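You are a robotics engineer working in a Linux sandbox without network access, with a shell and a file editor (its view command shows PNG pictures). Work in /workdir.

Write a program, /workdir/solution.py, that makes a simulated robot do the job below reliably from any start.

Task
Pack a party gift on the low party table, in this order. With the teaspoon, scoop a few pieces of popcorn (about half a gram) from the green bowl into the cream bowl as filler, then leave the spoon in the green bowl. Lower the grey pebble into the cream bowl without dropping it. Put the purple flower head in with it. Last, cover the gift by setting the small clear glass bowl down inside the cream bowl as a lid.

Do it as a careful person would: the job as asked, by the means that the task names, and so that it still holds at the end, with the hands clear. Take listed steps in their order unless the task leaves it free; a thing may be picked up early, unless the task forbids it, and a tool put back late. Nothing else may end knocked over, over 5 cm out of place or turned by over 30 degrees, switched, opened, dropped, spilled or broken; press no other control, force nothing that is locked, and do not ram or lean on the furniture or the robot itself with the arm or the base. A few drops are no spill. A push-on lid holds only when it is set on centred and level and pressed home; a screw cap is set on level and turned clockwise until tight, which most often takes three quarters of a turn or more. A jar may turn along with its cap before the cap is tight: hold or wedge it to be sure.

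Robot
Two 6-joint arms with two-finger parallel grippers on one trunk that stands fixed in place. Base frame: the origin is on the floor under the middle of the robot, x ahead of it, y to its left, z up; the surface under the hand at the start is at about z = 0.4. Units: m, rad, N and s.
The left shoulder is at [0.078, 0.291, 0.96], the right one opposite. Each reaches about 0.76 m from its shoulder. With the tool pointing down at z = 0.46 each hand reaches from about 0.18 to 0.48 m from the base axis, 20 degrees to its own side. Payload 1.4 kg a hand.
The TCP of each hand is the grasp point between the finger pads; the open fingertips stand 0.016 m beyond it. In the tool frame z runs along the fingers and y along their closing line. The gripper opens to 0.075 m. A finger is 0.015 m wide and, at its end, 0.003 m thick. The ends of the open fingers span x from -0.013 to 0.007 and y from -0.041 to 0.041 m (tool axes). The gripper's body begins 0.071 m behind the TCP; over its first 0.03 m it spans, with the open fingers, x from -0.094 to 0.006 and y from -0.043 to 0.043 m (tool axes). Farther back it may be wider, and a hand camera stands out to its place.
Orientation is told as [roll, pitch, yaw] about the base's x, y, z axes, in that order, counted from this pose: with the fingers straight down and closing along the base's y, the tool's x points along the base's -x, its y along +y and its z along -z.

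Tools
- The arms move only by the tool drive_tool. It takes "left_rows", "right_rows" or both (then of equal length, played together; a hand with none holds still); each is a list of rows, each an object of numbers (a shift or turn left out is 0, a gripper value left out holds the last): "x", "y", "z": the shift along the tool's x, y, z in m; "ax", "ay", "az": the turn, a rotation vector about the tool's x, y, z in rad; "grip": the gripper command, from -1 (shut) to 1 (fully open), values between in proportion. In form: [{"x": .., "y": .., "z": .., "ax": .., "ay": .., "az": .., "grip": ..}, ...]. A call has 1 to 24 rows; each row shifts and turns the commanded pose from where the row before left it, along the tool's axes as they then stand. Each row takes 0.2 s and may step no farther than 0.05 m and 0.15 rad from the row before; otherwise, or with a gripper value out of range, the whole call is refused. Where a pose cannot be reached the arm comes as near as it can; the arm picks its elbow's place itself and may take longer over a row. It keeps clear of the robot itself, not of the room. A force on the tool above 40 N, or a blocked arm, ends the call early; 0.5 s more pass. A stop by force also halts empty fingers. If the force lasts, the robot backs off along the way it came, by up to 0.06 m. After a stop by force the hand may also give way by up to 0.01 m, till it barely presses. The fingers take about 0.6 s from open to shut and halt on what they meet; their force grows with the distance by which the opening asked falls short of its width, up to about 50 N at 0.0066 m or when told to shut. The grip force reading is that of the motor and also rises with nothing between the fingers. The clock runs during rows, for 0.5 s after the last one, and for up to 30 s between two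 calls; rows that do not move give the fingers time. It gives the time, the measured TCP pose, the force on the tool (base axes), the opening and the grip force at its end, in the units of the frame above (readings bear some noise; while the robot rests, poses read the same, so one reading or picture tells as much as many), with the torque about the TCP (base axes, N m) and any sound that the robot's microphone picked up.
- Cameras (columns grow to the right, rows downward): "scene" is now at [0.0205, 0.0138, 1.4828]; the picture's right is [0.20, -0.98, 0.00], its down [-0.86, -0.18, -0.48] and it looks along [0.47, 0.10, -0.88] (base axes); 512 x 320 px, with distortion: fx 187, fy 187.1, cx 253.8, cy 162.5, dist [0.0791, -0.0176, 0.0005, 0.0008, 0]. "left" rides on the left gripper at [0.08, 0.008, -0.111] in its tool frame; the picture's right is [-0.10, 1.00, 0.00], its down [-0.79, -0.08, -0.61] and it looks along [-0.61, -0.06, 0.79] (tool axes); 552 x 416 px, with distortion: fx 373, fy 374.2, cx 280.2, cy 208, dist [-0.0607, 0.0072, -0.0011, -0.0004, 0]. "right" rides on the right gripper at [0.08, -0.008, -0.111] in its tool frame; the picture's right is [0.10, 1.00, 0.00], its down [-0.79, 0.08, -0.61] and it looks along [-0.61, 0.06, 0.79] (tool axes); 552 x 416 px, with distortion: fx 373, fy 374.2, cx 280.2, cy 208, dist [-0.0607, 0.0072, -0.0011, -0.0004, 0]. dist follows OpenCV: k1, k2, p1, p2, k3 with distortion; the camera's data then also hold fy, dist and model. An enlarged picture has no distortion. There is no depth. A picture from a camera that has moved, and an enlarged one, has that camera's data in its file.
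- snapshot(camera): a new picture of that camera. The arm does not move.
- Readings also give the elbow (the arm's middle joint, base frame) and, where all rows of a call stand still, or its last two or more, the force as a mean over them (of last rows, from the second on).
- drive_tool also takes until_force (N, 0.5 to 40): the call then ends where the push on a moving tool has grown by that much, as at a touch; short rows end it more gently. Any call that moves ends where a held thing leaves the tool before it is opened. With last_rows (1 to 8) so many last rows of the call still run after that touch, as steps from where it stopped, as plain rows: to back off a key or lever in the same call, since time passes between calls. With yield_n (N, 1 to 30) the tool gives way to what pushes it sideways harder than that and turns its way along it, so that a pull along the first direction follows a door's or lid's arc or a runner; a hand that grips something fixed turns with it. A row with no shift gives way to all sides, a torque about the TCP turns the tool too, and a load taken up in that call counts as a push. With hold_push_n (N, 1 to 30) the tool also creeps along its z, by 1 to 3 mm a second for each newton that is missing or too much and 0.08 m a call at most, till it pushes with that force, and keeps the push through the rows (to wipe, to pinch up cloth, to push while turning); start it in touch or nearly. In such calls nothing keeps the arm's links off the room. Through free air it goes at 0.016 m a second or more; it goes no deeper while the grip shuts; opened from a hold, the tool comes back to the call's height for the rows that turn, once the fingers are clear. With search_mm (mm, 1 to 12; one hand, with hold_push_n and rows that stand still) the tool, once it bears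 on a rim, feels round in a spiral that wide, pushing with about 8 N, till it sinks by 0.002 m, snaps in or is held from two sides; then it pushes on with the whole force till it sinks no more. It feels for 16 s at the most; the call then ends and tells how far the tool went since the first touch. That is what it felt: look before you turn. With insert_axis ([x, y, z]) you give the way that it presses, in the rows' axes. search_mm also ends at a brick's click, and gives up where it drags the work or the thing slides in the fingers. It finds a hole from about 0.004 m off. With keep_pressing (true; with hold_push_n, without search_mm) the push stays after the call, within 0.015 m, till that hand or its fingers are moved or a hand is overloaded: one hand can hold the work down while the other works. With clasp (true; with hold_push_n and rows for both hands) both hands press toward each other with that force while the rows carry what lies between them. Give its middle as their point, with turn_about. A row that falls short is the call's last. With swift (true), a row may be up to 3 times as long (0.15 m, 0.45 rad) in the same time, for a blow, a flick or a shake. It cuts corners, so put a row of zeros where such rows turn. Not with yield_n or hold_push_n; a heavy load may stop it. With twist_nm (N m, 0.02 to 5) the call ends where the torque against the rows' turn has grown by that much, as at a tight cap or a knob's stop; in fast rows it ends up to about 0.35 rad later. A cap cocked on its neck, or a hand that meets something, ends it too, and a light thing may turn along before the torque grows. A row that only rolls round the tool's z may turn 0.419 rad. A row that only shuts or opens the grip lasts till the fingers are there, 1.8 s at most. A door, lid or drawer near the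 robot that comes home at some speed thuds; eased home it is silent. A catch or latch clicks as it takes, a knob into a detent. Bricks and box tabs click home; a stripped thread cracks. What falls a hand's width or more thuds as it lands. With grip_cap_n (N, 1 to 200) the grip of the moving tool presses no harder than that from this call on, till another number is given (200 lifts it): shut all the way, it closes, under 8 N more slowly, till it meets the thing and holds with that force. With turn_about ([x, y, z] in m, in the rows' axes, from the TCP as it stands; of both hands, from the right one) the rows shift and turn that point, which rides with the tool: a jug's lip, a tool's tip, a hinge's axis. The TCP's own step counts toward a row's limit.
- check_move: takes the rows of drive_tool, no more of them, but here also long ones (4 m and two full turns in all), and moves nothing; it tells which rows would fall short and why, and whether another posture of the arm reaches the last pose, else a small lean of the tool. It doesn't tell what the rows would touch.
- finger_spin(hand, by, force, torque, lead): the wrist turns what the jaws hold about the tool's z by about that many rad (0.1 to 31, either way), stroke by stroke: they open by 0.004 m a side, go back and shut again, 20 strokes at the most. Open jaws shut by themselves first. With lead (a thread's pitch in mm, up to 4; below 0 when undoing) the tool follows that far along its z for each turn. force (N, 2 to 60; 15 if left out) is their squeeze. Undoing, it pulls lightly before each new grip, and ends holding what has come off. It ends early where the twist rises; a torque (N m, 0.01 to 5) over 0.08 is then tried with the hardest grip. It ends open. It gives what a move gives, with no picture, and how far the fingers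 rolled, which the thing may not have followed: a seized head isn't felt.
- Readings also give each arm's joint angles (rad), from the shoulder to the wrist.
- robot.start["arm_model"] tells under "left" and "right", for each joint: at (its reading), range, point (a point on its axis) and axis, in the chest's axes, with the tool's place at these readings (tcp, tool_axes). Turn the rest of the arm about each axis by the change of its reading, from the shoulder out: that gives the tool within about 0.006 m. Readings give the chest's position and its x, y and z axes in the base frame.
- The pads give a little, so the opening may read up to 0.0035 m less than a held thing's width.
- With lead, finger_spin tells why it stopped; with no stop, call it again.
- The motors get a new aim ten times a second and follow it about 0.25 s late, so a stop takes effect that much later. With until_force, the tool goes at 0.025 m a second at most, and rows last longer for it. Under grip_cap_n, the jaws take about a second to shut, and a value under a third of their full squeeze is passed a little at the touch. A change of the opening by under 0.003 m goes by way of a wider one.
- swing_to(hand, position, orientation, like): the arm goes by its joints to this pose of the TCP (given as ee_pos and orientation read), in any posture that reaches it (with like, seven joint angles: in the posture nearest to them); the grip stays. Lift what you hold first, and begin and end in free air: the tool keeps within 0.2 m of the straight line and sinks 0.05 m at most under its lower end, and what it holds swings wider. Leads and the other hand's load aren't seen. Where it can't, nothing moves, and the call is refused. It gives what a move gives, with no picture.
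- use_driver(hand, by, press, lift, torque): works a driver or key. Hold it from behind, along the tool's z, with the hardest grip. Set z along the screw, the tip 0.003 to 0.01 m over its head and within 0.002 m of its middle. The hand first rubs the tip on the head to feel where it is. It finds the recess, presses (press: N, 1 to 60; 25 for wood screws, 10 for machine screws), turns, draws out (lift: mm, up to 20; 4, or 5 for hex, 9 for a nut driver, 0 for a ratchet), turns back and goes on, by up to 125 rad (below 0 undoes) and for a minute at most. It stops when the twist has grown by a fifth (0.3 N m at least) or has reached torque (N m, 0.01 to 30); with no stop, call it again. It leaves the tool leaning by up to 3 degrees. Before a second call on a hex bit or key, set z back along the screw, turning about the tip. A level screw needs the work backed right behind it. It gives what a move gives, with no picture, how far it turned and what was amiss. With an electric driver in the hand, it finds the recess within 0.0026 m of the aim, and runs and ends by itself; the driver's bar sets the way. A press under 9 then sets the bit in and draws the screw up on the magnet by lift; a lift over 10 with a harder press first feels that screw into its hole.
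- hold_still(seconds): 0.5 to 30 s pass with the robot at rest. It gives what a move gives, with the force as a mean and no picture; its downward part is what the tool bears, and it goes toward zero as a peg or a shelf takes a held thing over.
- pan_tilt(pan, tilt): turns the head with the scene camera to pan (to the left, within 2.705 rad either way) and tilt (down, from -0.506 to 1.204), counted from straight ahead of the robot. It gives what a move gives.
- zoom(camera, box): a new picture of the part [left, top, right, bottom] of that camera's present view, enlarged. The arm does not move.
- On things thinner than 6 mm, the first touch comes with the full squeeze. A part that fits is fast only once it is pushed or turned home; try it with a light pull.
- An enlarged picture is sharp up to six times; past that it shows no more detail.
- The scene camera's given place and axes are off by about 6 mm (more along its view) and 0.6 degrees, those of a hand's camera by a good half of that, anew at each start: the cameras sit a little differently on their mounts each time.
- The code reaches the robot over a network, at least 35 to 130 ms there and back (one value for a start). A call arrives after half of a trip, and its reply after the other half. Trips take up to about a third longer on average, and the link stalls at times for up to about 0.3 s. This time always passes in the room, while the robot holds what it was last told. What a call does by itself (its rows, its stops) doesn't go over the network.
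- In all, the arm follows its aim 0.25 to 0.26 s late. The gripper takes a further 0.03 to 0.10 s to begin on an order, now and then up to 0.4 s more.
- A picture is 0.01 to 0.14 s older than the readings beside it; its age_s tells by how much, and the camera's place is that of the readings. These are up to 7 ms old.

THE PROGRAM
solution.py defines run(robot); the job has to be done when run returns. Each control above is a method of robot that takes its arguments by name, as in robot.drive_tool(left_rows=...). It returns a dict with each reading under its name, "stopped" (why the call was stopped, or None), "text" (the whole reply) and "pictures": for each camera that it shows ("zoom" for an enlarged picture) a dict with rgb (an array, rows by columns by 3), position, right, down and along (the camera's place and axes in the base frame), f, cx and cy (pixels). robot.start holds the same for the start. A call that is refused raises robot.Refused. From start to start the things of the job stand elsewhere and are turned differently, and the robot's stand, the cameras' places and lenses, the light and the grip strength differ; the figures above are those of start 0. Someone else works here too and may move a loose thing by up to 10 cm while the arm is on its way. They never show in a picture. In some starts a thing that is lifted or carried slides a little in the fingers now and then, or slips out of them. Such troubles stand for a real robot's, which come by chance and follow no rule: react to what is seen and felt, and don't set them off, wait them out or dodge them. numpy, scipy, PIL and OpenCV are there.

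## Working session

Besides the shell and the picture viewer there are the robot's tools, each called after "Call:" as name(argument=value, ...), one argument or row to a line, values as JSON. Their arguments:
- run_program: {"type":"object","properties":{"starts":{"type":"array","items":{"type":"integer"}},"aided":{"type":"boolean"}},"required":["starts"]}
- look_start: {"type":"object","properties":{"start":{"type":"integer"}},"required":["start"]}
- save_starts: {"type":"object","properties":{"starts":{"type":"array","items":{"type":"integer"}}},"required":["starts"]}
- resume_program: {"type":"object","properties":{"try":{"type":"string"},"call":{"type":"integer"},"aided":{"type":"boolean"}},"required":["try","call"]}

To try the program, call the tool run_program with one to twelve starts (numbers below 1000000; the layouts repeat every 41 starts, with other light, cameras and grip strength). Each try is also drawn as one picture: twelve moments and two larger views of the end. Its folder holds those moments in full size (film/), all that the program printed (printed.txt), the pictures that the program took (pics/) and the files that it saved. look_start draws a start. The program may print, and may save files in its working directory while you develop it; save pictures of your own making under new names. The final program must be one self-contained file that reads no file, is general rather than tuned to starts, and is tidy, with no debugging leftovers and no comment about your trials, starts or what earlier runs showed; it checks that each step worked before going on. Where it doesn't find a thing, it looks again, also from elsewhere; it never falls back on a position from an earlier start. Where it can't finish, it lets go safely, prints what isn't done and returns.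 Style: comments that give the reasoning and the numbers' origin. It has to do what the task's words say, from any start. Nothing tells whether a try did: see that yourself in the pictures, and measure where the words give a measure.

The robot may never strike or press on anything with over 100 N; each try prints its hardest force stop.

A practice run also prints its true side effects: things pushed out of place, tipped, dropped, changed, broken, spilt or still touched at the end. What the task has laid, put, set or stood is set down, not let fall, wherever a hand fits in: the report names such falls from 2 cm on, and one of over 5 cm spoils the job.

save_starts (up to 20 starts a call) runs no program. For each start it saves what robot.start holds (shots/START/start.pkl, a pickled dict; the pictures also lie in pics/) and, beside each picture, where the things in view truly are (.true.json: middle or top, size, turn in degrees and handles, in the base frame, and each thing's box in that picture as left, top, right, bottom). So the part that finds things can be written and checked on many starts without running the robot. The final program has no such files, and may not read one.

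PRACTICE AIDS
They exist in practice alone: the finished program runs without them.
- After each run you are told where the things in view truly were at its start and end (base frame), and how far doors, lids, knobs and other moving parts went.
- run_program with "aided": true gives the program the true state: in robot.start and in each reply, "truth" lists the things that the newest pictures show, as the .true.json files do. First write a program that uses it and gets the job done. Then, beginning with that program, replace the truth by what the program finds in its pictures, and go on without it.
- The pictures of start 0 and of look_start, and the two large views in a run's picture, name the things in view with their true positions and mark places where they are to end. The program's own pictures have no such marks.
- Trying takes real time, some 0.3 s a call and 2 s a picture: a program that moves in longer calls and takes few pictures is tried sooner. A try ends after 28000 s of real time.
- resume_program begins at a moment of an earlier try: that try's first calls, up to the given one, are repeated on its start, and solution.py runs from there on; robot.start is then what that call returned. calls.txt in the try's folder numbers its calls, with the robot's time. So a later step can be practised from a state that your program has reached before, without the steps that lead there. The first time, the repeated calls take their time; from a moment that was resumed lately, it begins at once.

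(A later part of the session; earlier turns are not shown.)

View /tmp/m.png

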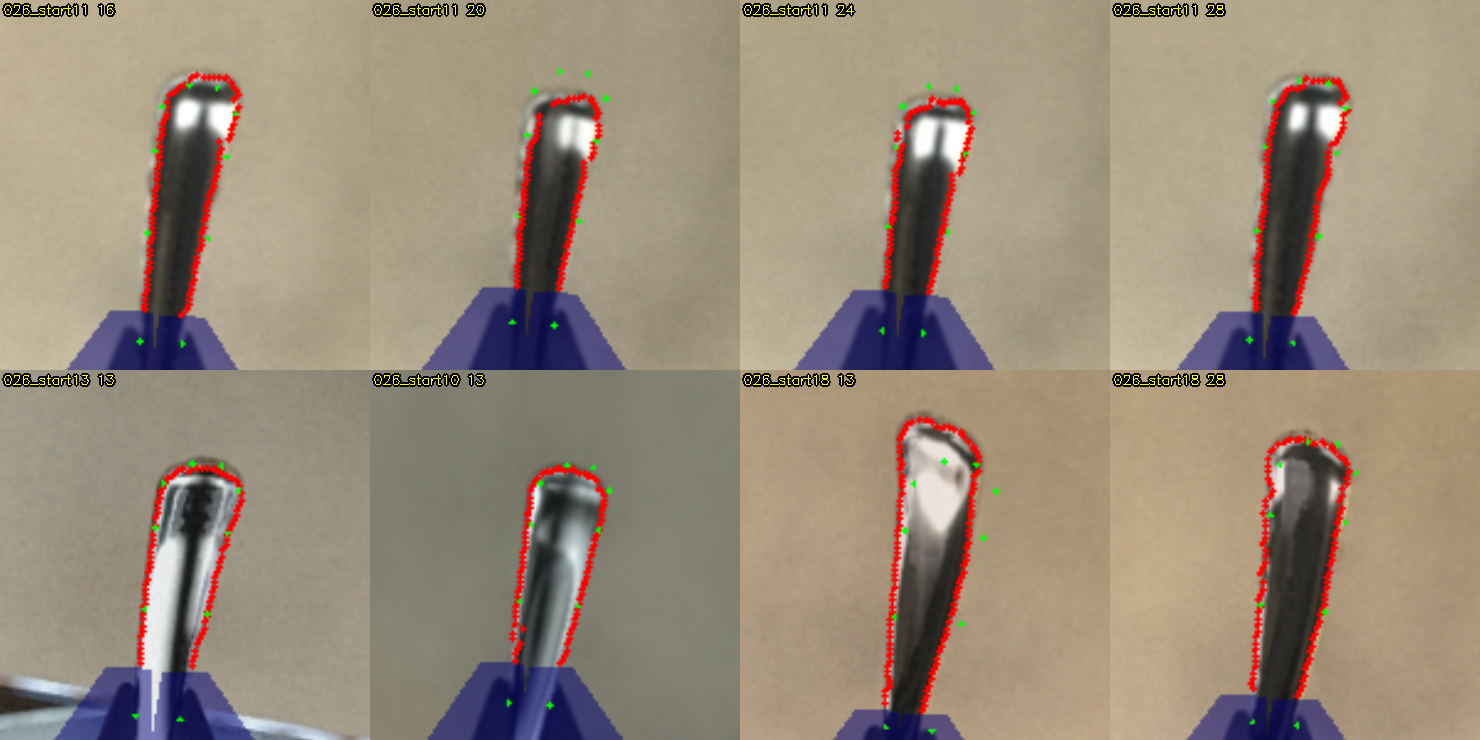

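```bash
cd /workdir; ls; wc -l src/*; cat src/70_spoon.py
```

```text
__pycache__
dev
pics
runs
shots
solution.py
src
start0
  166 src/10_geometry.py
  109 src/15_shapes.py
   90 src/20_belief.py
  285 src/30_vision.py
   14 src/32_fingers.py
  172 src/35_looks.py
   44 src/37_popcorn.py
  186 src/40_motion.py
  162 src/50_world.py
   73 src/60_planning.py
   89 src/65_search.py
  119 src/68_handling.py
  309 src/70_spoon.py
  256 src/80_gift.py
   73 src/90_run.py
 2147 total


# --------------------------------------------------------------------------- the spoon

SPOON_TIP = SPOON_LINE[0] * [1, 0, 1]
HOLD_AT = -15 * MM  # 85 mm from the tip: the fingers stay above the rim, the handle is 6 mm wide
SPOON_GAP = 22 * MM  # by which the fingers are wider than the spoon as they go down around it


def spoon_section(along):
    """The spoon's width and height at these places along it."""
    return (np.interp(along, SPOON_LINE[::-1, X], SPOON_LINE[::-1, k]) * f
            for k, f in ((Y, 2), (Z, 1)))


def spoon_grasps(along, lean, spin=0.0, tilt=0.0):
    """Grasps across the spoon, leaning toward its tip, with the fingertips on the table."""
    along = along + 0 * lean
    _, height = spoon_section(along)
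    return pinch(turn(X, tilt) @ aimed(0.0, lean, spin), 28 * MM, np.c_[along, 0 * along, height])


# The grasps that scoop: the hand leans forward, so it stands upright when the spoon dips.
SCOOPING_LEANS = np.arange(20, 41, 5) * DEG
SCOOPING_GRASPS = spoon_grasps(HOLD_AT, SCOOPING_LEANS)
# The frame on the handle where they hold it, and how far it may be from its place there.
PINCH_POINT = shift(HOLD_AT, 0, 7.5 * MM) @ turn(Y, -9.5 * DEG)
IN_PINCH = np.array([4 * MM, 0.7 * MM, 2 * MM, 20 * DEG, 2 * DEG, 0.5 * DEG])
FLAT_PINCH = 4.9 * MM  # the fingers read 5.4-6 mm on a flat handle, and less as it rolls
HANDLE = HandleLook(PINCH_POINT)


def flatten_spoon(hand):
    """Press the handle's flat end onto the table with the nearly shut fingers.

    Once moved, the spoon tends to rest on the side of its cup, rolled by up to 20
    degrees. A pinch keeps that roll, and from there the spoon creeps onto its edge.
    """
    lean, spin = grid(np.arange(-45, 46, 15) * DEG, [0, np.pi])
    press = best_grasp(hand, "spoon", spoon_grasps(-50 * MM, lean, spin),
                       0.3 * abs(lean - 30 * DEG) + 0.1 * spin, 2 * MM)
    if press is not None:
        touch_down(hand, "spoon", press, 2 * MM)
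        hand.rise(10 * MM, step=3 * MM)


def pinch_spoon(hand, grasp):
    if "spoon" in hand.world.handled:
        flatten_spoon(hand)
    width, _ = spoon_section(grasp[X, 3])
    touch_down(hand, "spoon", grasp, width + SPOON_GAP)
    take(hand, "spoon", grasp, 200, 0.6 * width, width + 8 * MM)  # rolled on edge it is 2 mm


def look_at_hold(hand):
    """Look how the spoon sits in the fingers, and give the angle by which it is rolled.

    The handle's end curves up, so a roll bends its outline; over bare paper that tells the
    roll to 5 degrees. The end's place tells how far the spoon has slid along.
    """
    world = hand.world
    start = world.where("spoon") @ PINCH_POINT
    sighting = HANDLE.trace(world.view(hand.side), start, IN_PINCH)
    if not sighting or sighting.share * sighting.shown < 0.4:
        return 0.0
    slide, _, _, roll, _, _ = six_of(np.linalg.inv(start) @ sighting.pose)
    held = hand.held() @ PINCH_POINT @ shift(slide) @ np.linalg.inv(PINCH_POINT)
    world.belief.put("spoon", held, IN_HAND, hand.side)
    return abs(roll)


def shifting_plan(hand):
    """The tool's way, from a grasp on, that brings the spoon to lie better for the hand.

    Best is with the tip pointing away from the shoulder, well within reach. The wrist
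    may not turn far enough for that at once, so a part of the turn counts too.
    Gives None if no part of the spoon can be pinched.
    """
    world = hand.world
    spoon = world.where("spoon")
    along, lean, spin, tilt = grid(
        MM * np.array([-42, -15, 0, 12, 47]), np.arange(-45, 46, 15) * DEG, [0, np.pi],
        np.array([-14, 0, 14]) * DEG)
    grasps = spoon_grasps(along, lean, spin, tilt)
    # The handle's end is too thin, and the cup too wide, for a tilted pinch.
    usable = ((tilt == 0) | (abs(along) < 20 * MM)) & (
        hand.reserve(shift(z=-5 * MM) @ spoon @ grasps) > 0)
    grasp_cost = (2 * abs(tilt) + 0.3 * abs(lean) + 12 * abs(along))[usable]
    grasps = grasps[usable]

    radius, aside, swing = grid(np.arange(0.38, 0.49, 0.025), np.arange(-0.2, 0.21, 0.1),
                                np.arange(-200, 201, 20) * DEG)
    way = outward(hand, place_of(spoon)) + aside
    step = hand.chain.base[:2] + radius[:, None] * np.c_[np.cos(way), np.sin(way)] - spoon[:2, 3]
    part = np.linspace(0, 1, 7)
    moves = shift(step[:, :1] * part, step[:, 1:] * part) @ spoon @ turn(Z, swing[:, None] * part)
    points = apply(moves, SKINS["spoon"][::4])
    # 45 mm beside the spoon are for the hand that takes it again.
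    free = ((world.inland(points[:, -1]).min(-1) > 15 * MM) & (world.room(points).min(-1) > 10 * MM)
            & (world.room(points[:, -1] + [0, 0, 0.05]) > 45 * MM))
    askew = abs(wrap(bearing(moves[:, -1, :3, X]) - way))
    reserve = hand.reserve(shift(z=-5 * MM) @ moves[:, -1:] @ SCOOPING_GRASPS[1:4]).max(-1)
    move_cost = (np.where(reserve > 0.05, 0.2 * askew, 3 + askew + 10 * radius)
                 + 0.1 * abs(swing) + 4 * np.linalg.norm(step, axis=1))[free]
    ways = (moves[free, None] @ grasps[:, None]).reshape(-1, len(part), 4, 4)
    best = choose(hand, ways, (move_cost[:, None] + grasp_cost).ravel(), 50 * MM)
    return None if best is None else ways[best]


def has_spoon(world, bowl):
    """Look with the head whether the spoon lies in this bowl."""
    if "spoon" not in world.handled or not world.stands("spoon"):
        return False
    park(world.hands["right"])
    view = world.view("scene", world.place(bowl) + [0, 0, 0.04], 0.24)
    pose = spoon_on_rim(view, world.place(bowl)) if world.see(view, bowl) else None
    if pose is not None:
        world.belief.put("spoon", pose, IN_BOWL)
    return pose is not None


def lift_out_spoon(hand):
    """Take the spoon out of a bowl into which it has slipped."""
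    opening = 20 * MM
    grasp = best_grasp(hand, "spoon", SCOOPING_GRASPS, abs(SCOOPING_LEANS - 30 * DEG), opening,
                       least_room=-2 * MM)
    if grasp is None:
        raise Trouble("the spoon lies out of reach in a bowl")
    goal, source = hand.world.where("spoon") @ grasp, hand.source
    hand.grip(opening)
    hand.travel(shift(z=HOVER) @ goal)
    sink_to(hand, goal, above=0)
    take(hand, "spoon", grasp, 200, 1.5 * MM, 14 * MM)
    hand.source = source  # its place on the table
    hand.rise(HOVER, step=8 * MM)


def take_spoon(hand):
    """Take the spoon by its handle, after shifting and turning it on the table if need be."""
    if any(has_spoon(hand.world, bowl) for bowl in BOWLS):
        return lift_out_spoon(hand)
    for _ in range(8):
        inspect(hand, "spoon")
        grasp = best_grasp(hand, "spoon", SCOOPING_GRASPS, abs(SCOOPING_LEANS - 30 * DEG), 30 * MM)
        if grasp is not None:
            pinch_spoon(hand, grasp)
            hand.rise(30 * MM)
            if look_at_hold(hand) < 13 * DEG and hand.opening > FLAT_PINCH:
                return
            set_down(hand, hand.source)
            continue
        spoon, way = hand.world.where("spoon"), shifting_plan(hand)
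        if way is None:
            draw_in(hand, "spoon", np.array([SPOON_CUP, SPOON_LINE[-3] * [1, 0, 1]]))
        else:
            pinch_spoon(hand, np.linalg.inv(spoon) @ way[0])
            hand.follow(shift(z=8 * MM) @ way[1:], step=12 * MM)
            hand.feel_down(20 * MM)
            let_go(hand, SPOON_GAP)
    raise Trouble("the spoon cannot be brought to lie well")


# --------------------------------------------------------------------------- the popcorn

# The arm cannot weigh so little. A 14 mm piece is taken as 0.11 g, at 0.08 g per cubic
# centimetre of popped corn, so that four or five make half a gram.
FEWEST, MOST = 4, 5

# Ways in a bowl, by the tip's place from its foot (ahead, up; mm) and the dip in degrees.
# The tip dives into the heap, runs 4 mm over the floor and climbs the far wall, which keeps the
# pieces on the spoon while it levels. Each dip is the least at which the handle clears the rim.
DIVE = [(-8, 75, 49), (-8, 28, 49), (-5, 9, 49), (10, 8, 44), (26, 9, 38)]
SCOOP = DIVE + [(38, 14, 32), (47, 23, 26), (54, 35, 19), (59, 48, 13), (61, 62, 7), (57, 80, 0),
                (50, 105, -5)]
LAY_DOWN = DIVE + [(28, 8, 34)]  # the handle ends 2 mm over the rim
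LEVEL = -5 * DEG  # the dip at which the cup's edge is level


def way_in_green(hand, waypoints, heap=None):
    """The tool's poses along these waypoints, in the direction that suits the arm best.

    The pieces do not roll back into the lane that a scoop has cleared. So heap, a view of
    the bowl, is used to take a full one.
    """
    bowl = hand.world.place("green bowl")
    heading, roll, aside = (a[:, None] for a in grid(
        np.arange(-120, 121, 10) * DEG, np.arange(-24, 25, 12) * DEG, MM * np.array([-10, 0, 10])))
    ahead, up, dip = (np.array(waypoints) * [MM, MM, DEG]).T
    lane = shift(*bowl) @ turn(Z, outward(hand, bowl) + heading) @ shift(0, aside)
    spoon = (lane @ shift(ahead, 0, up) @ turn(Y, dip) @ turn(X, roll * np.maximum(dip, 0) / dip[0])
             @ shift(*-SPOON_TIP))
    cost = (0.2 * abs(heading - 0.8) + abs(roll) + 15 * abs(aside))[:, 0]
    if heap:
        swept = apply(lane[:, 0], box(range(0, 41, 4), range(-10, 11, 4), [15]))
        cost -= 2 * np.nan_to_num(heap.sample(popcorn_in_green(heap), heap.pixels(swept))).mean(-1)
    return best_way(hand, spoon @ np.linalg.inv(hand.held()), cost, hand.opening)


def go_through_green(hand, waypoints, heap=None):
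    hand.travel(way_in_green(hand, waypoints, heap)[0])
    if not has_stayed(hand, "green bowl"):
        raise Trouble("the green bowl is not where it was")
    look_at_hold(hand)
    way = way_in_green(hand, waypoints, heap)
    hand.follow(way[:2], step=10 * MM)
    hand.settle(way[1])
    hand.follow(way[2:], step=4 * MM, swing=2.5 * DEG, touching=True)


def carry_level(hand, pose):
    hand.move(pose, step=12 * MM, swing=3 * DEG)


def showing_pose(hand):
    """The spoon level over the green bowl's far edge: there the head sees it against the paper."""
    bowl, eye = hand.world.place("green bowl"), place_of(hand.world.mounts["scene"])
    heading = np.arange(60, 121, 10) * DEG
    cup = shift(*bowl) @ turn(Z, bearing(bowl - eye)) @ shift(50 * MM, 0, 0.135)
    spoon = cup @ turn(Z, heading) @ turn(Y, LEVEL) @ shift(*-SPOON_CUP)
    tools = spoon @ np.linalg.inv(hand.held())
    return best_way(hand, tools[:, None], abs(heading - 95 * DEG), hand.opening)[0]


def pouring_way(hand):
    """Tool poses from a level spoon over the cream bowl to one tipped by 68 degrees or more.

    The pieces are rough and cling up to about 55 degrees. The spoon goes down toward
    the far wall before it rolls, so that they fall a short way and stay together there.
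    """
    bowl = hand.world.place("cream bowl")
    choices = grid(np.arange(-100, 121, 20) * DEG, np.array([0, 45]) * DEG, MM * np.array([8, 20, 32]),
                   MM * np.array([0, 22]), MM * np.array([30, 42, 58, 75]),
                   np.arange(10, 71, 10) * DEG, np.arange(-80, 81, 10) * DEG)
    steep = abs(np.arccos(np.prod(np.cos(choices[-2:]), 0)) - 73 * DEG) < 5 * DEG
    heading, swing, ahead, short, up, dip, roll = (choice[steep, None] for choice in choices)
    sunk, rolled = np.array([[0, 0.4, 0.7, 0.9, 1], [0, 0, 0.2, 0.6, 1]])
    cup = (shift(*bowl) @ turn(Z, outward(hand, bowl)) @ shift(-short) @ turn(Z, heading)
           @ shift(ahead - 20 * MM * (1 - sunk**2), 0, 0.1 + sunk * (up - 0.1))
           @ turn(Z, swing * (1 - rolled)) @ turn(Y, LEVEL + sunk**2 * (dip - LEVEL))
           @ turn(X, roll * rolled))
    # Pieces may ride on the very edge of the cup. The bowl's rim is at 66 mm, and would catch them.
    riders = apart(apply(cup, box([-15, 25], [-17, 17], [14])), bowl).max((1, 2))
    cost = (15 * up + 0.2 * swing + 0.1 * abs(heading - 0.7))[:, 0] - 10 * apart(
        place_of(cup[:, -1]), bowl) + 200 * np.maximum(riders - 46 * MM, 0)
    tools = cup @ shift(*-SPOON_CUP) @ np.linalg.inv(hand.held())
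    return best_way(hand, tools, cost, hand.opening, hand.load(), least_room=4 * MM)


def pour(hand):
    for _ in range(3):
        carry_level(hand, pouring_way(hand)[0])
        if has_stayed(hand, "cream bowl"):
            way = pouring_way(hand)
            carry_level(hand, way[0])
            hand.follow(way[1:], step=8 * MM, swing=5 * DEG)
            return hand.follow(way[-2::-1], step=15 * MM)
    raise Trouble("the cream bowl is not where it was")


def popcorn_in_cream(world):
    view = world.view("scene", world.place("cream bowl") + [0, 0, 0.03], 0.2)
    if not world.see(view, "cream bowl"):
        search(world, "cream bowl")
        raise Trouble("the cream bowl is not where it was")
    return pieces_in_bowl(view, world.place("cream bowl"))


def popcorn_on_spoon(hand):
    world = hand.world
    carry_level(hand, showing_pose(hand))
    cup = apply(world.where("spoon"), SPOON_CUP[None])[0]
    return pieces_on_spoon(world.view("scene", cup, 0.15), cup)


def scoop_popcorn(world):
    """Scoop until the head counts enough pieces in the cream bowl.

    A spoonful has one to three pieces. One that would be too much is not poured, but
    goes back with the next scoop.
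    """
    hand = world.hands["right"]
    park(world.hands["left"])
    if not hand.holds:
        take_spoon(hand)
    hand.travel(showing_pose(hand))
    for _ in range(10):
        count = len(popcorn_in_cream(world))
        if count >= FEWEST:
            return
        if hand.opening < FLAT_PINCH:
            break
        go_through_green(hand, SCOOP, world.view("scene", world.place("green bowl"), 0.2))
        if 0 < len(popcorn_on_spoon(hand)) <= MOST - count:
            pour(hand)
            carry_level(hand, showing_pose(hand))
    set_down(hand, hand.source)  # to be taken afresh
    raise Trouble("the spoon does not bring enough popcorn")


def leave_spoon(world):
    hand = world.hands["right"]
    if has_spoon(world, "green bowl"):
        return
    if not hand.holds:
        take_spoon(hand)
    go_through_green(hand, LAY_DOWN)
    let_go(hand, 16 * MM)
    if not has_spoon(world, "green bowl"):
        raise Trouble("the spoon is not in the green bowl")
```

```bash
cd /workdir; cat src/80_gift.py src/90_run.py
```

```text
# --------------------------------------------------------------------------- the gift

CREAM = VESSELS["cream bowl"]
PEBBLE_ASIDE = 10 * MM  # from the bowl's middle: the flower then has room beside it


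def is_in_cream(hand, name, within=55 * MM):
    """Look from close by whether a thing has been left in the cream bowl, that near its middle."""
    world = hand.world
    if name not in world.handled or not world.stands(name):
        return False
    inspect(hand, name)
    return apart(world.place(name), world.place("cream bowl")) < within


def over_cream(hand, plan):
    """Carry the load over its place in the cream bowl; plan gives the tool's pose there."""
    for _ in range(3):
        pose = plan()
        lift = CLEAR - apply(pose, np.r_[hand.load(), fingertips(np.eye(4), WIDEST)])[:, Z].min()
        hand.travel(shift(z=lift) @ pose, step=20 * MM, swing=6 * DEG)
        if has_stayed(hand, "cream bowl"):
            return plan()
    search(hand.world, "cream bowl")
    raise Trouble("the cream bowl is not where it was")


def take_pebble(hand):
    """Across its width, with the fingers' ends 6 mm under its waist."""
    inspect(hand, "pebble")
    yaw, lean, tilt = grid(np.array([-15, 0, 15, 165, 180, 195]) * DEG,
                           np.arange(-30, 46, 7.5) * DEG, np.arange(-30, 31, 10) * DEG)
    waist, opening = PEBBLE_SIZE * [0, 0, 0.5], PEBBLE_SIZE[Y] + 17 * MM
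    grasps = pinch(turn(Z, yaw) @ turn(X, tilt) @ aimed(0.0, lean), PEBBLE_SIZE[Y], waist,
                   5 * MM - abs(np.sin(tilt)) * PEBBLE_SIZE[Y] / 2)
    # A grasp is the better, the more ways there are to lay the pebble in the cream bowl with it.
    ends = shift(*hand.world.place("cream bowl")) @ turn(Z, np.arange(0, 360, 15) * DEG)
    ways = np.sum(hand.reserve(ends @ grasps[:, None]) > 0.01, axis=1)
    cost = abs(np.sin(yaw)) + 2 * abs(tilt) + 0.5 * abs(lean - 25 * DEG) + 3 / (ways + 0.5)
    grasp = best_grasp(hand, "pebble", grasps, cost, opening, least_room=-3 * MM)
    if grasp is None:
        raise Trouble("the pebble is out of reach")
    touch_down(hand, "pebble", grasp, opening)
    take(hand, "pebble", grasp, 20, 30 * MM, 48 * MM)


def pebble_place(hand, pieces):
    """The tool's pose for setting the pebble on the bowl's floor, clear of the popcorn.

    pieces are counted from the bowl's foot.
    """
    yaw, aside, ahead = grid(np.arange(0, 360, 10) * DEG, PEBBLE_ASIDE * np.array([-1, -0.6, 0.6, 1]),
                             MM * np.array([-6, 0, 6]))
    poses = turn(Z, yaw) @ shift(ahead, aside, BOWL_FLOOR)
    local = apply(np.linalg.inv(poses), pieces)[..., :2]
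    under_pebble = 1 - np.linalg.norm(local / (PEBBLE_SIZE + PIECE_SIZE)[:2] * 2, axis=-1)
    flower = np.c_[0 * aside, -np.sign(aside) * (PEBBLE_SIZE[Y] / 2 + PETAL_TIPS[0])]
    under_flower = 1 - apart(local, flower[:, None]) / (PETAL_TIPS[0] + PIECE_SIZE[X] / 2)
    cost = ((4 * np.maximum(under_pebble, 0) + 0.5 * np.maximum(under_flower, 0)).sum(1)
            - 60 * abs(aside) + 20 * abs(ahead))
    tools = shift(*hand.world.place("cream bowl")) @ poses @ np.linalg.inv(hand.held())
    return best_way(hand, raised(tools, 0, HOVER), cost, hand.opening + 6 * MM,
                    least_room=-3 * MM)[0]


def lower_pebble(world):
    hand = world.hands["left"]
    park(world.hands["right"])
    park(hand)
    pieces = popcorn_in_cream(world) - world.place("cream bowl")
    if not hand.holds:
        take_pebble(hand)
    hand.rise(HOVER, step=10 * MM)
    sink_to(hand, over_cream(hand, lambda: pebble_place(hand, pieces)), above=6 * MM)
    if not hand.feel_down(20 * MM):
        raise Trouble("the pebble did not come to rest")
    let_go(hand, 10 * MM)
    if not is_in_cream(hand, "pebble"):
        raise Trouble("the pebble is not in the cream bowl")


def take_glass(hand):
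    """By its wall, one finger inside and one outside: at 126 mm it is too wide for the hand."""
    inspect(hand, "glass bowl")
    glass = hand.world.where("glass bowl")
    aside, spin = grid(np.arange(-90, 91, 10) * DEG, np.array([-90, 90]) * DEG)
    way = outward(hand, place_of(glass)) + aside - bearing(glass[:3, X])
    # The fingers follow the wall's slope, and end 15 mm under the rim.
    grasps = (turn(Z, way) @ shift(-54 * MM, 0, 25 * MM) @ aimed(0.0, 28 * DEG, spin)
              @ shift(z=-16 * MM))
    grasp = best_grasp(hand, "glass bowl", grasps, 0.3 * abs(aside) + 0.01 * spin, 28 * MM,
                       ignore=["glass bowl"])
    if grasp is None:
        raise Trouble("the glass bowl is out of reach")
    come_down(hand, "glass bowl", grasp, 28 * MM)
    take(hand, "glass bowl", grasp, 200, 1.5 * MM, 8 * MM)


def off_lane(hand, flowers, things):
    """How far each of the things is from the lane that the hand needs to each of the flowers.

    Far out the hand lies flat, and takes up 20 cm from the flower toward the shoulder.
    A bowl 12 cm off that line is well out of its way.
    """
    lanes = apply(shift(*flowers.T) @ turn(Z, outward(hand, flowers)),
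                  np.outer(np.linspace(-0.2, 0, 21), [1, 0, 0]))
    return np.minimum(apart(lanes[:, :, None], things).min(1), 0.12)


def spots_for_glass(hand):
    """The places near the glass that have bare paper for its foot, and room for its rim."""
    world, glass = hand.world, hand.world.place("glass bowl")
    park(hand)
    view = world.view("scene", glass, 0.45)
    spots = glass + np.transpose(grid(np.arange(-8, 4), np.arange(-15, 16), [0])) * 10 * MM
    foot = spots[:, None] + np.r_[ring(20 * MM, 0, 8), ring(40 * MM, 0, 24)]
    bare = view.sample(cv2.medianBlur(view.bare(), 5), view.pixels(foot)) > 0.5
    bare |= (apart(foot, glass) < 80 * MM) | (apart(foot, world.place("flower")) < 35 * MM)
    room = world.room(spots[:, None] + SKINS["glass bowl"], ["glass bowl"])
    return spots[bare.all(1) & ((room > 8 * MM) | (apart(spots, glass) < 5 * MM))]


def rake_flower(hand, goal):
    """Draw the flower to goal with the foot of the held glass, which reaches 5 cm past the fingers.

    The foot is tipped over the flower's far edge, so that it hooks and need not rely on friction.
    """
    flower = hand.world.place("flower")
    aside, pitch, yaw = grid(np.arange(-30, 31, 10) * DEG, np.arange(0, 21, 2.5) * DEG,
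                             np.arange(0, 360, 10) * DEG)
    glass = (turn(Z, bearing(flower - goal) + aside) @ shift(PETAL_TIPS[0] + 8 * MM, 0, 3 * MM)
             @ turn(Y, pitch) @ shift(-GLASS_WALL[0, 0]) @ turn(Z, yaw))
    ends = shift(*np.transpose([flower, goal, flower + [0, 0, HOVER]]))
    way = best_way(hand, ends @ (glass @ np.linalg.inv(hand.held()))[:, None],
                   0.5 * abs(aside) - 3 * pitch, hand.opening, hand.load())
    hand.travel(way[2], step=20 * MM, swing=6 * DEG)
    sink_to(hand, way[0], above=14 * MM)
    hand.feel_down(26 * MM)
    hand.move(shift(*goal - flower) @ hand.aimed_pose(), step=5 * MM, touching=True)
    hand.rise(HOVER, step=8 * MM)
    hand.world.settle("flower", shift(*goal))


def make_way(hand):
    """Bring the flower within reach, and the glass out of the hand's way to it."""
    world = hand.world
    spots = spots_for_glass(hand)
    take_glass(hand)
    for _ in range(3):
        flower = world.place("flower")
        if apart(flower, hand.chain.base) < 0.5:  # the arm can grasp it up to 0.505 m
            break
        way = outward(hand, flower) + np.arange(-8, 9) * DEG
        goals = np.c_[hand.chain.base[:2] + 0.48 * np.c_[np.cos(way), np.sin(way)], TABLE + 0 * way]
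        merit = (off_lane(hand, goals, spots).max(1) + np.minimum(world.inland(goals), 0.05)
                 + off_lane(hand, goals, world.place("cream bowl"))[:, 0] - 0.2 * apart(goals, flower))
        rake_flower(hand, goals[merit.argmax()])
        hand.travel(shift(-0.12) @ hand.pose(), step=20 * MM, swing=6 * DEG)
        if not world.see(world.view("scene", flower, 0.35), "flower"):
            break
    merit = off_lane(hand, world.place("flower")[None], spots)[0] - 0.1 * apart(spots, spots.mean(0))
    poses = shift(*spots[merit.argmax()]) @ turn(Z, np.arange(0, 360, 5) * DEG)
    tools = poses @ np.linalg.inv(hand.held())
    change = np.linalg.norm(hand.posture(tools) - hand.joints, axis=-1)
    set_down(hand, best_way(hand, raised(tools, 0, -5 * MM), change, 28 * MM)[0] @ hand.held())


def take_flower(hand):
    """Across its middle, with 4 N: it is soft, and weighs next to nothing."""
    world, opening = hand.world, FLOWER_SIZE[Y] + 20 * MM
    for _ in range(3):
        inspect(hand, "flower")
        flower = world.where("flower")
        aside, lean = grid(np.arange(-90, 91, 15) * DEG, np.arange(10, 46, 5) * DEG)
        way = outward(hand, place_of(flower)) + aside - bearing(flower[:3, X])
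        # It is the low, rear corner of a leaning finger that has to meet the flower's middle.
        grasps = turn(Z, way) @ shift(7 * MM * np.tan(lean)) @ pinch(
            aimed(0.0, lean), opening, FLOWER_SIZE * [0, 0, 0.5])
        grasp = best_grasp(hand, "flower", grasps, 0.3 * abs(aside) + 0.3 * abs(lean - 25 * DEG),
                           opening, least_room=4 * MM)
        if grasp is not None:
            touch_down(hand, "flower", grasp, opening)
            hand.rise(2 * MM)  # the paper would hold back fingers that shut so gently
            return take(hand, "flower", grasp, 4, 30 * MM, 54 * MM)
        make_way(hand)
    raise Trouble("the flower is out of reach")


def filling(world, points, pieces):
    """The height of what lies under points in the cream bowl, or within 2 mm of that."""
    bowl = world.place("cream bowl")
    height = bowl[Z] + CREAM.inside(apart(points, bowl) + 2 * MM)
    domes = [(world.where("pebble"), PEBBLE_SIZE)]
    domes += [(shift(*bowl + [*piece[:2], CREAM.inside(apart(piece, [0, 0]))]), PIECE_SIZE)
              for piece in pieces]
    for pose, size in domes:
        local = apply(np.linalg.inv(pose), points)[..., :2] / (size[:2] / 2 + 2 * MM)
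        dome = 1 - np.sum(local**2, -1)
        top = pose[Z, 3] + size[Z] / 2 * (1 + np.sqrt(np.maximum(dome, 0)))
        height = np.where(dome > 0, np.maximum(height, top), height)
    return height


def flower_place(hand, pieces):
    """The tool's pose for leaving the flower as low as it will go: on the slope beside the pebble."""
    world, opening = hand.world, hand.opening + 8 * MM
    side, radius, tilt, yaw = grid(np.arange(0, 360, 15) * DEG, MM * np.array([30, 34]),
                                   np.array([0, 12, 24, 36]) * DEG, np.arange(0, 360, 20) * DEG)
    poses = (shift(*world.place("cream bowl")) @ turn(Z, side) @ shift(radius) @ turn(Y, -tilt)
             @ turn(Z, yaw - side))
    tools = poses @ np.linalg.inv(hand.held())
    points = np.concatenate([apply(poses, SKINS["flower"]), fingertips(tools, opening)], 1)
    lift = (filling(world, points, pieces) - points[..., Z]).max(-1) + 1 * MM
    # What counts most is what lies under its middle, for there it sinks when it is let go.
    under = filling(world, points[:, :16], pieces).mean(-1) - poses[:, Z, 3]
    return best_way(hand, raised(shift(z=lift) @ tools, 0, HOVER), 150 * under + 50 * lift, opening,
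                    least_room=0)[0]


def put_flower(world):
    hand = world.hands["left"]
    if is_in_cream(hand, "flower"):
        return
    park(hand)
    pieces = popcorn_in_cream(world) - world.place("cream bowl")
    if not hand.holds:
        take_flower(hand)
    sink_to(hand, over_cream(hand, lambda: flower_place(hand, pieces)), above=0)
    let_go(hand, 10 * MM)
    if not is_in_cream(hand, "flower"):
        raise Trouble("the flower is not in the cream bowl")


def lid_place(hand):
    """The tool's pose for setting the glass on the pebble, in the middle of the cream bowl."""
    world = hand.world
    foot = world.ground("glass bowl", world.place("cream bowl"))
    tools = turn(Z, np.arange(0, 360, 10) * DEG) @ np.linalg.inv(hand.held())
    # There are 7 mm between the two bowls all round; the outer finger gets 3 mm more.
    tools = shift(*(foot - place_of(tools) * [1, 1, 0] * 3 / 60).T) @ tools
    change = np.linalg.norm(hand.posture(tools) - hand.joints, axis=-1)
    return best_way(hand, raised(tools, 0, HOVER), 0.2 * change, 0, least_room=-5 * MM)[0]


def set_lid(world):
    hand = world.hands["left"]
    if not hand.holds:
        take_glass(hand)
    sink_to(hand, over_cream(hand, lambda: lid_place(hand)), above=10 * MM)
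    hand.feel_down(12 * MM)
    let_go(hand, 9 * MM)
    if not is_in_cream(hand, "glass bowl", within=20 * MM):
        raise Trouble("the glass bowl is not inside the cream bowl")
    park(hand)


# --------------------------------------------------------------------------- the job


def find_things(world):
    for hand in world.hands.values():
        park(hand)
    world.turn_head(0.0, 1.15)  # straight ahead and down: the table's near half is in view
    world.find_table(world.view("scene", [0.5, 0, TABLE], 0.7))
    search(world, *THINGS)
    for side, bowl in (("left", "cream bowl"), ("right", "green bowl")):
        calibrate(world.hands[side], bowl)
        if side == "left":
            park(world.hands[side])


def recover(world):
    """After a mishap: lift the hands clear, and note what has slipped out of the fingers."""
    world.call("hold_still", seconds=1.5)
    for hand in world.hands.values():
        with suppress(Trouble):
            if hand.holds:
                hand.grip(0, hand.squeeze)
            if hand.has_lost():
                world.settle(hand.holds, world.where(hand.holds))
            if hand.pose()[Z, 3] < CLEAR:
                hand.rise(HOVER)


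def give_up(world):
    """Put back what is still held, and take the hands away."""
    for hand in world.hands.values():
        for _ in range(3):
            try:
                if hand.holds:
                    set_down(hand, hand.source)
                park(hand)
                break
            except (Trouble, world.robot.Refused):
                recover(world)


STEPS = [(find_things, "find the things"),
         (scoop_popcorn, "scoop the popcorn into the cream bowl"),
         (leave_spoon, "leave the spoon in the green bowl"),
         (lower_pebble, "lower the pebble into the cream bowl"),
         (put_flower, "put the flower in with it"),
         (set_lid, "cover the gift with the glass bowl")]


ATTEMPTS = 6


def succeeds(world, step):
    for _ in range(ATTEMPTS):
        try:
            step(world)
            return True
        except (Trouble, world.robot.Refused) as trouble:
            print(f"{step.__name__}: {trouble}")
            recover(world)
    return False


def run(robot):
    world = World(robot)
    for done, (step, _) in enumerate(STEPS):
        if not succeeds(world, step):
            give_up(world)
            print("Not done:", "; ".join(words for _, words in STEPS[done:]))
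            return
    print("The gift is packed.")
```

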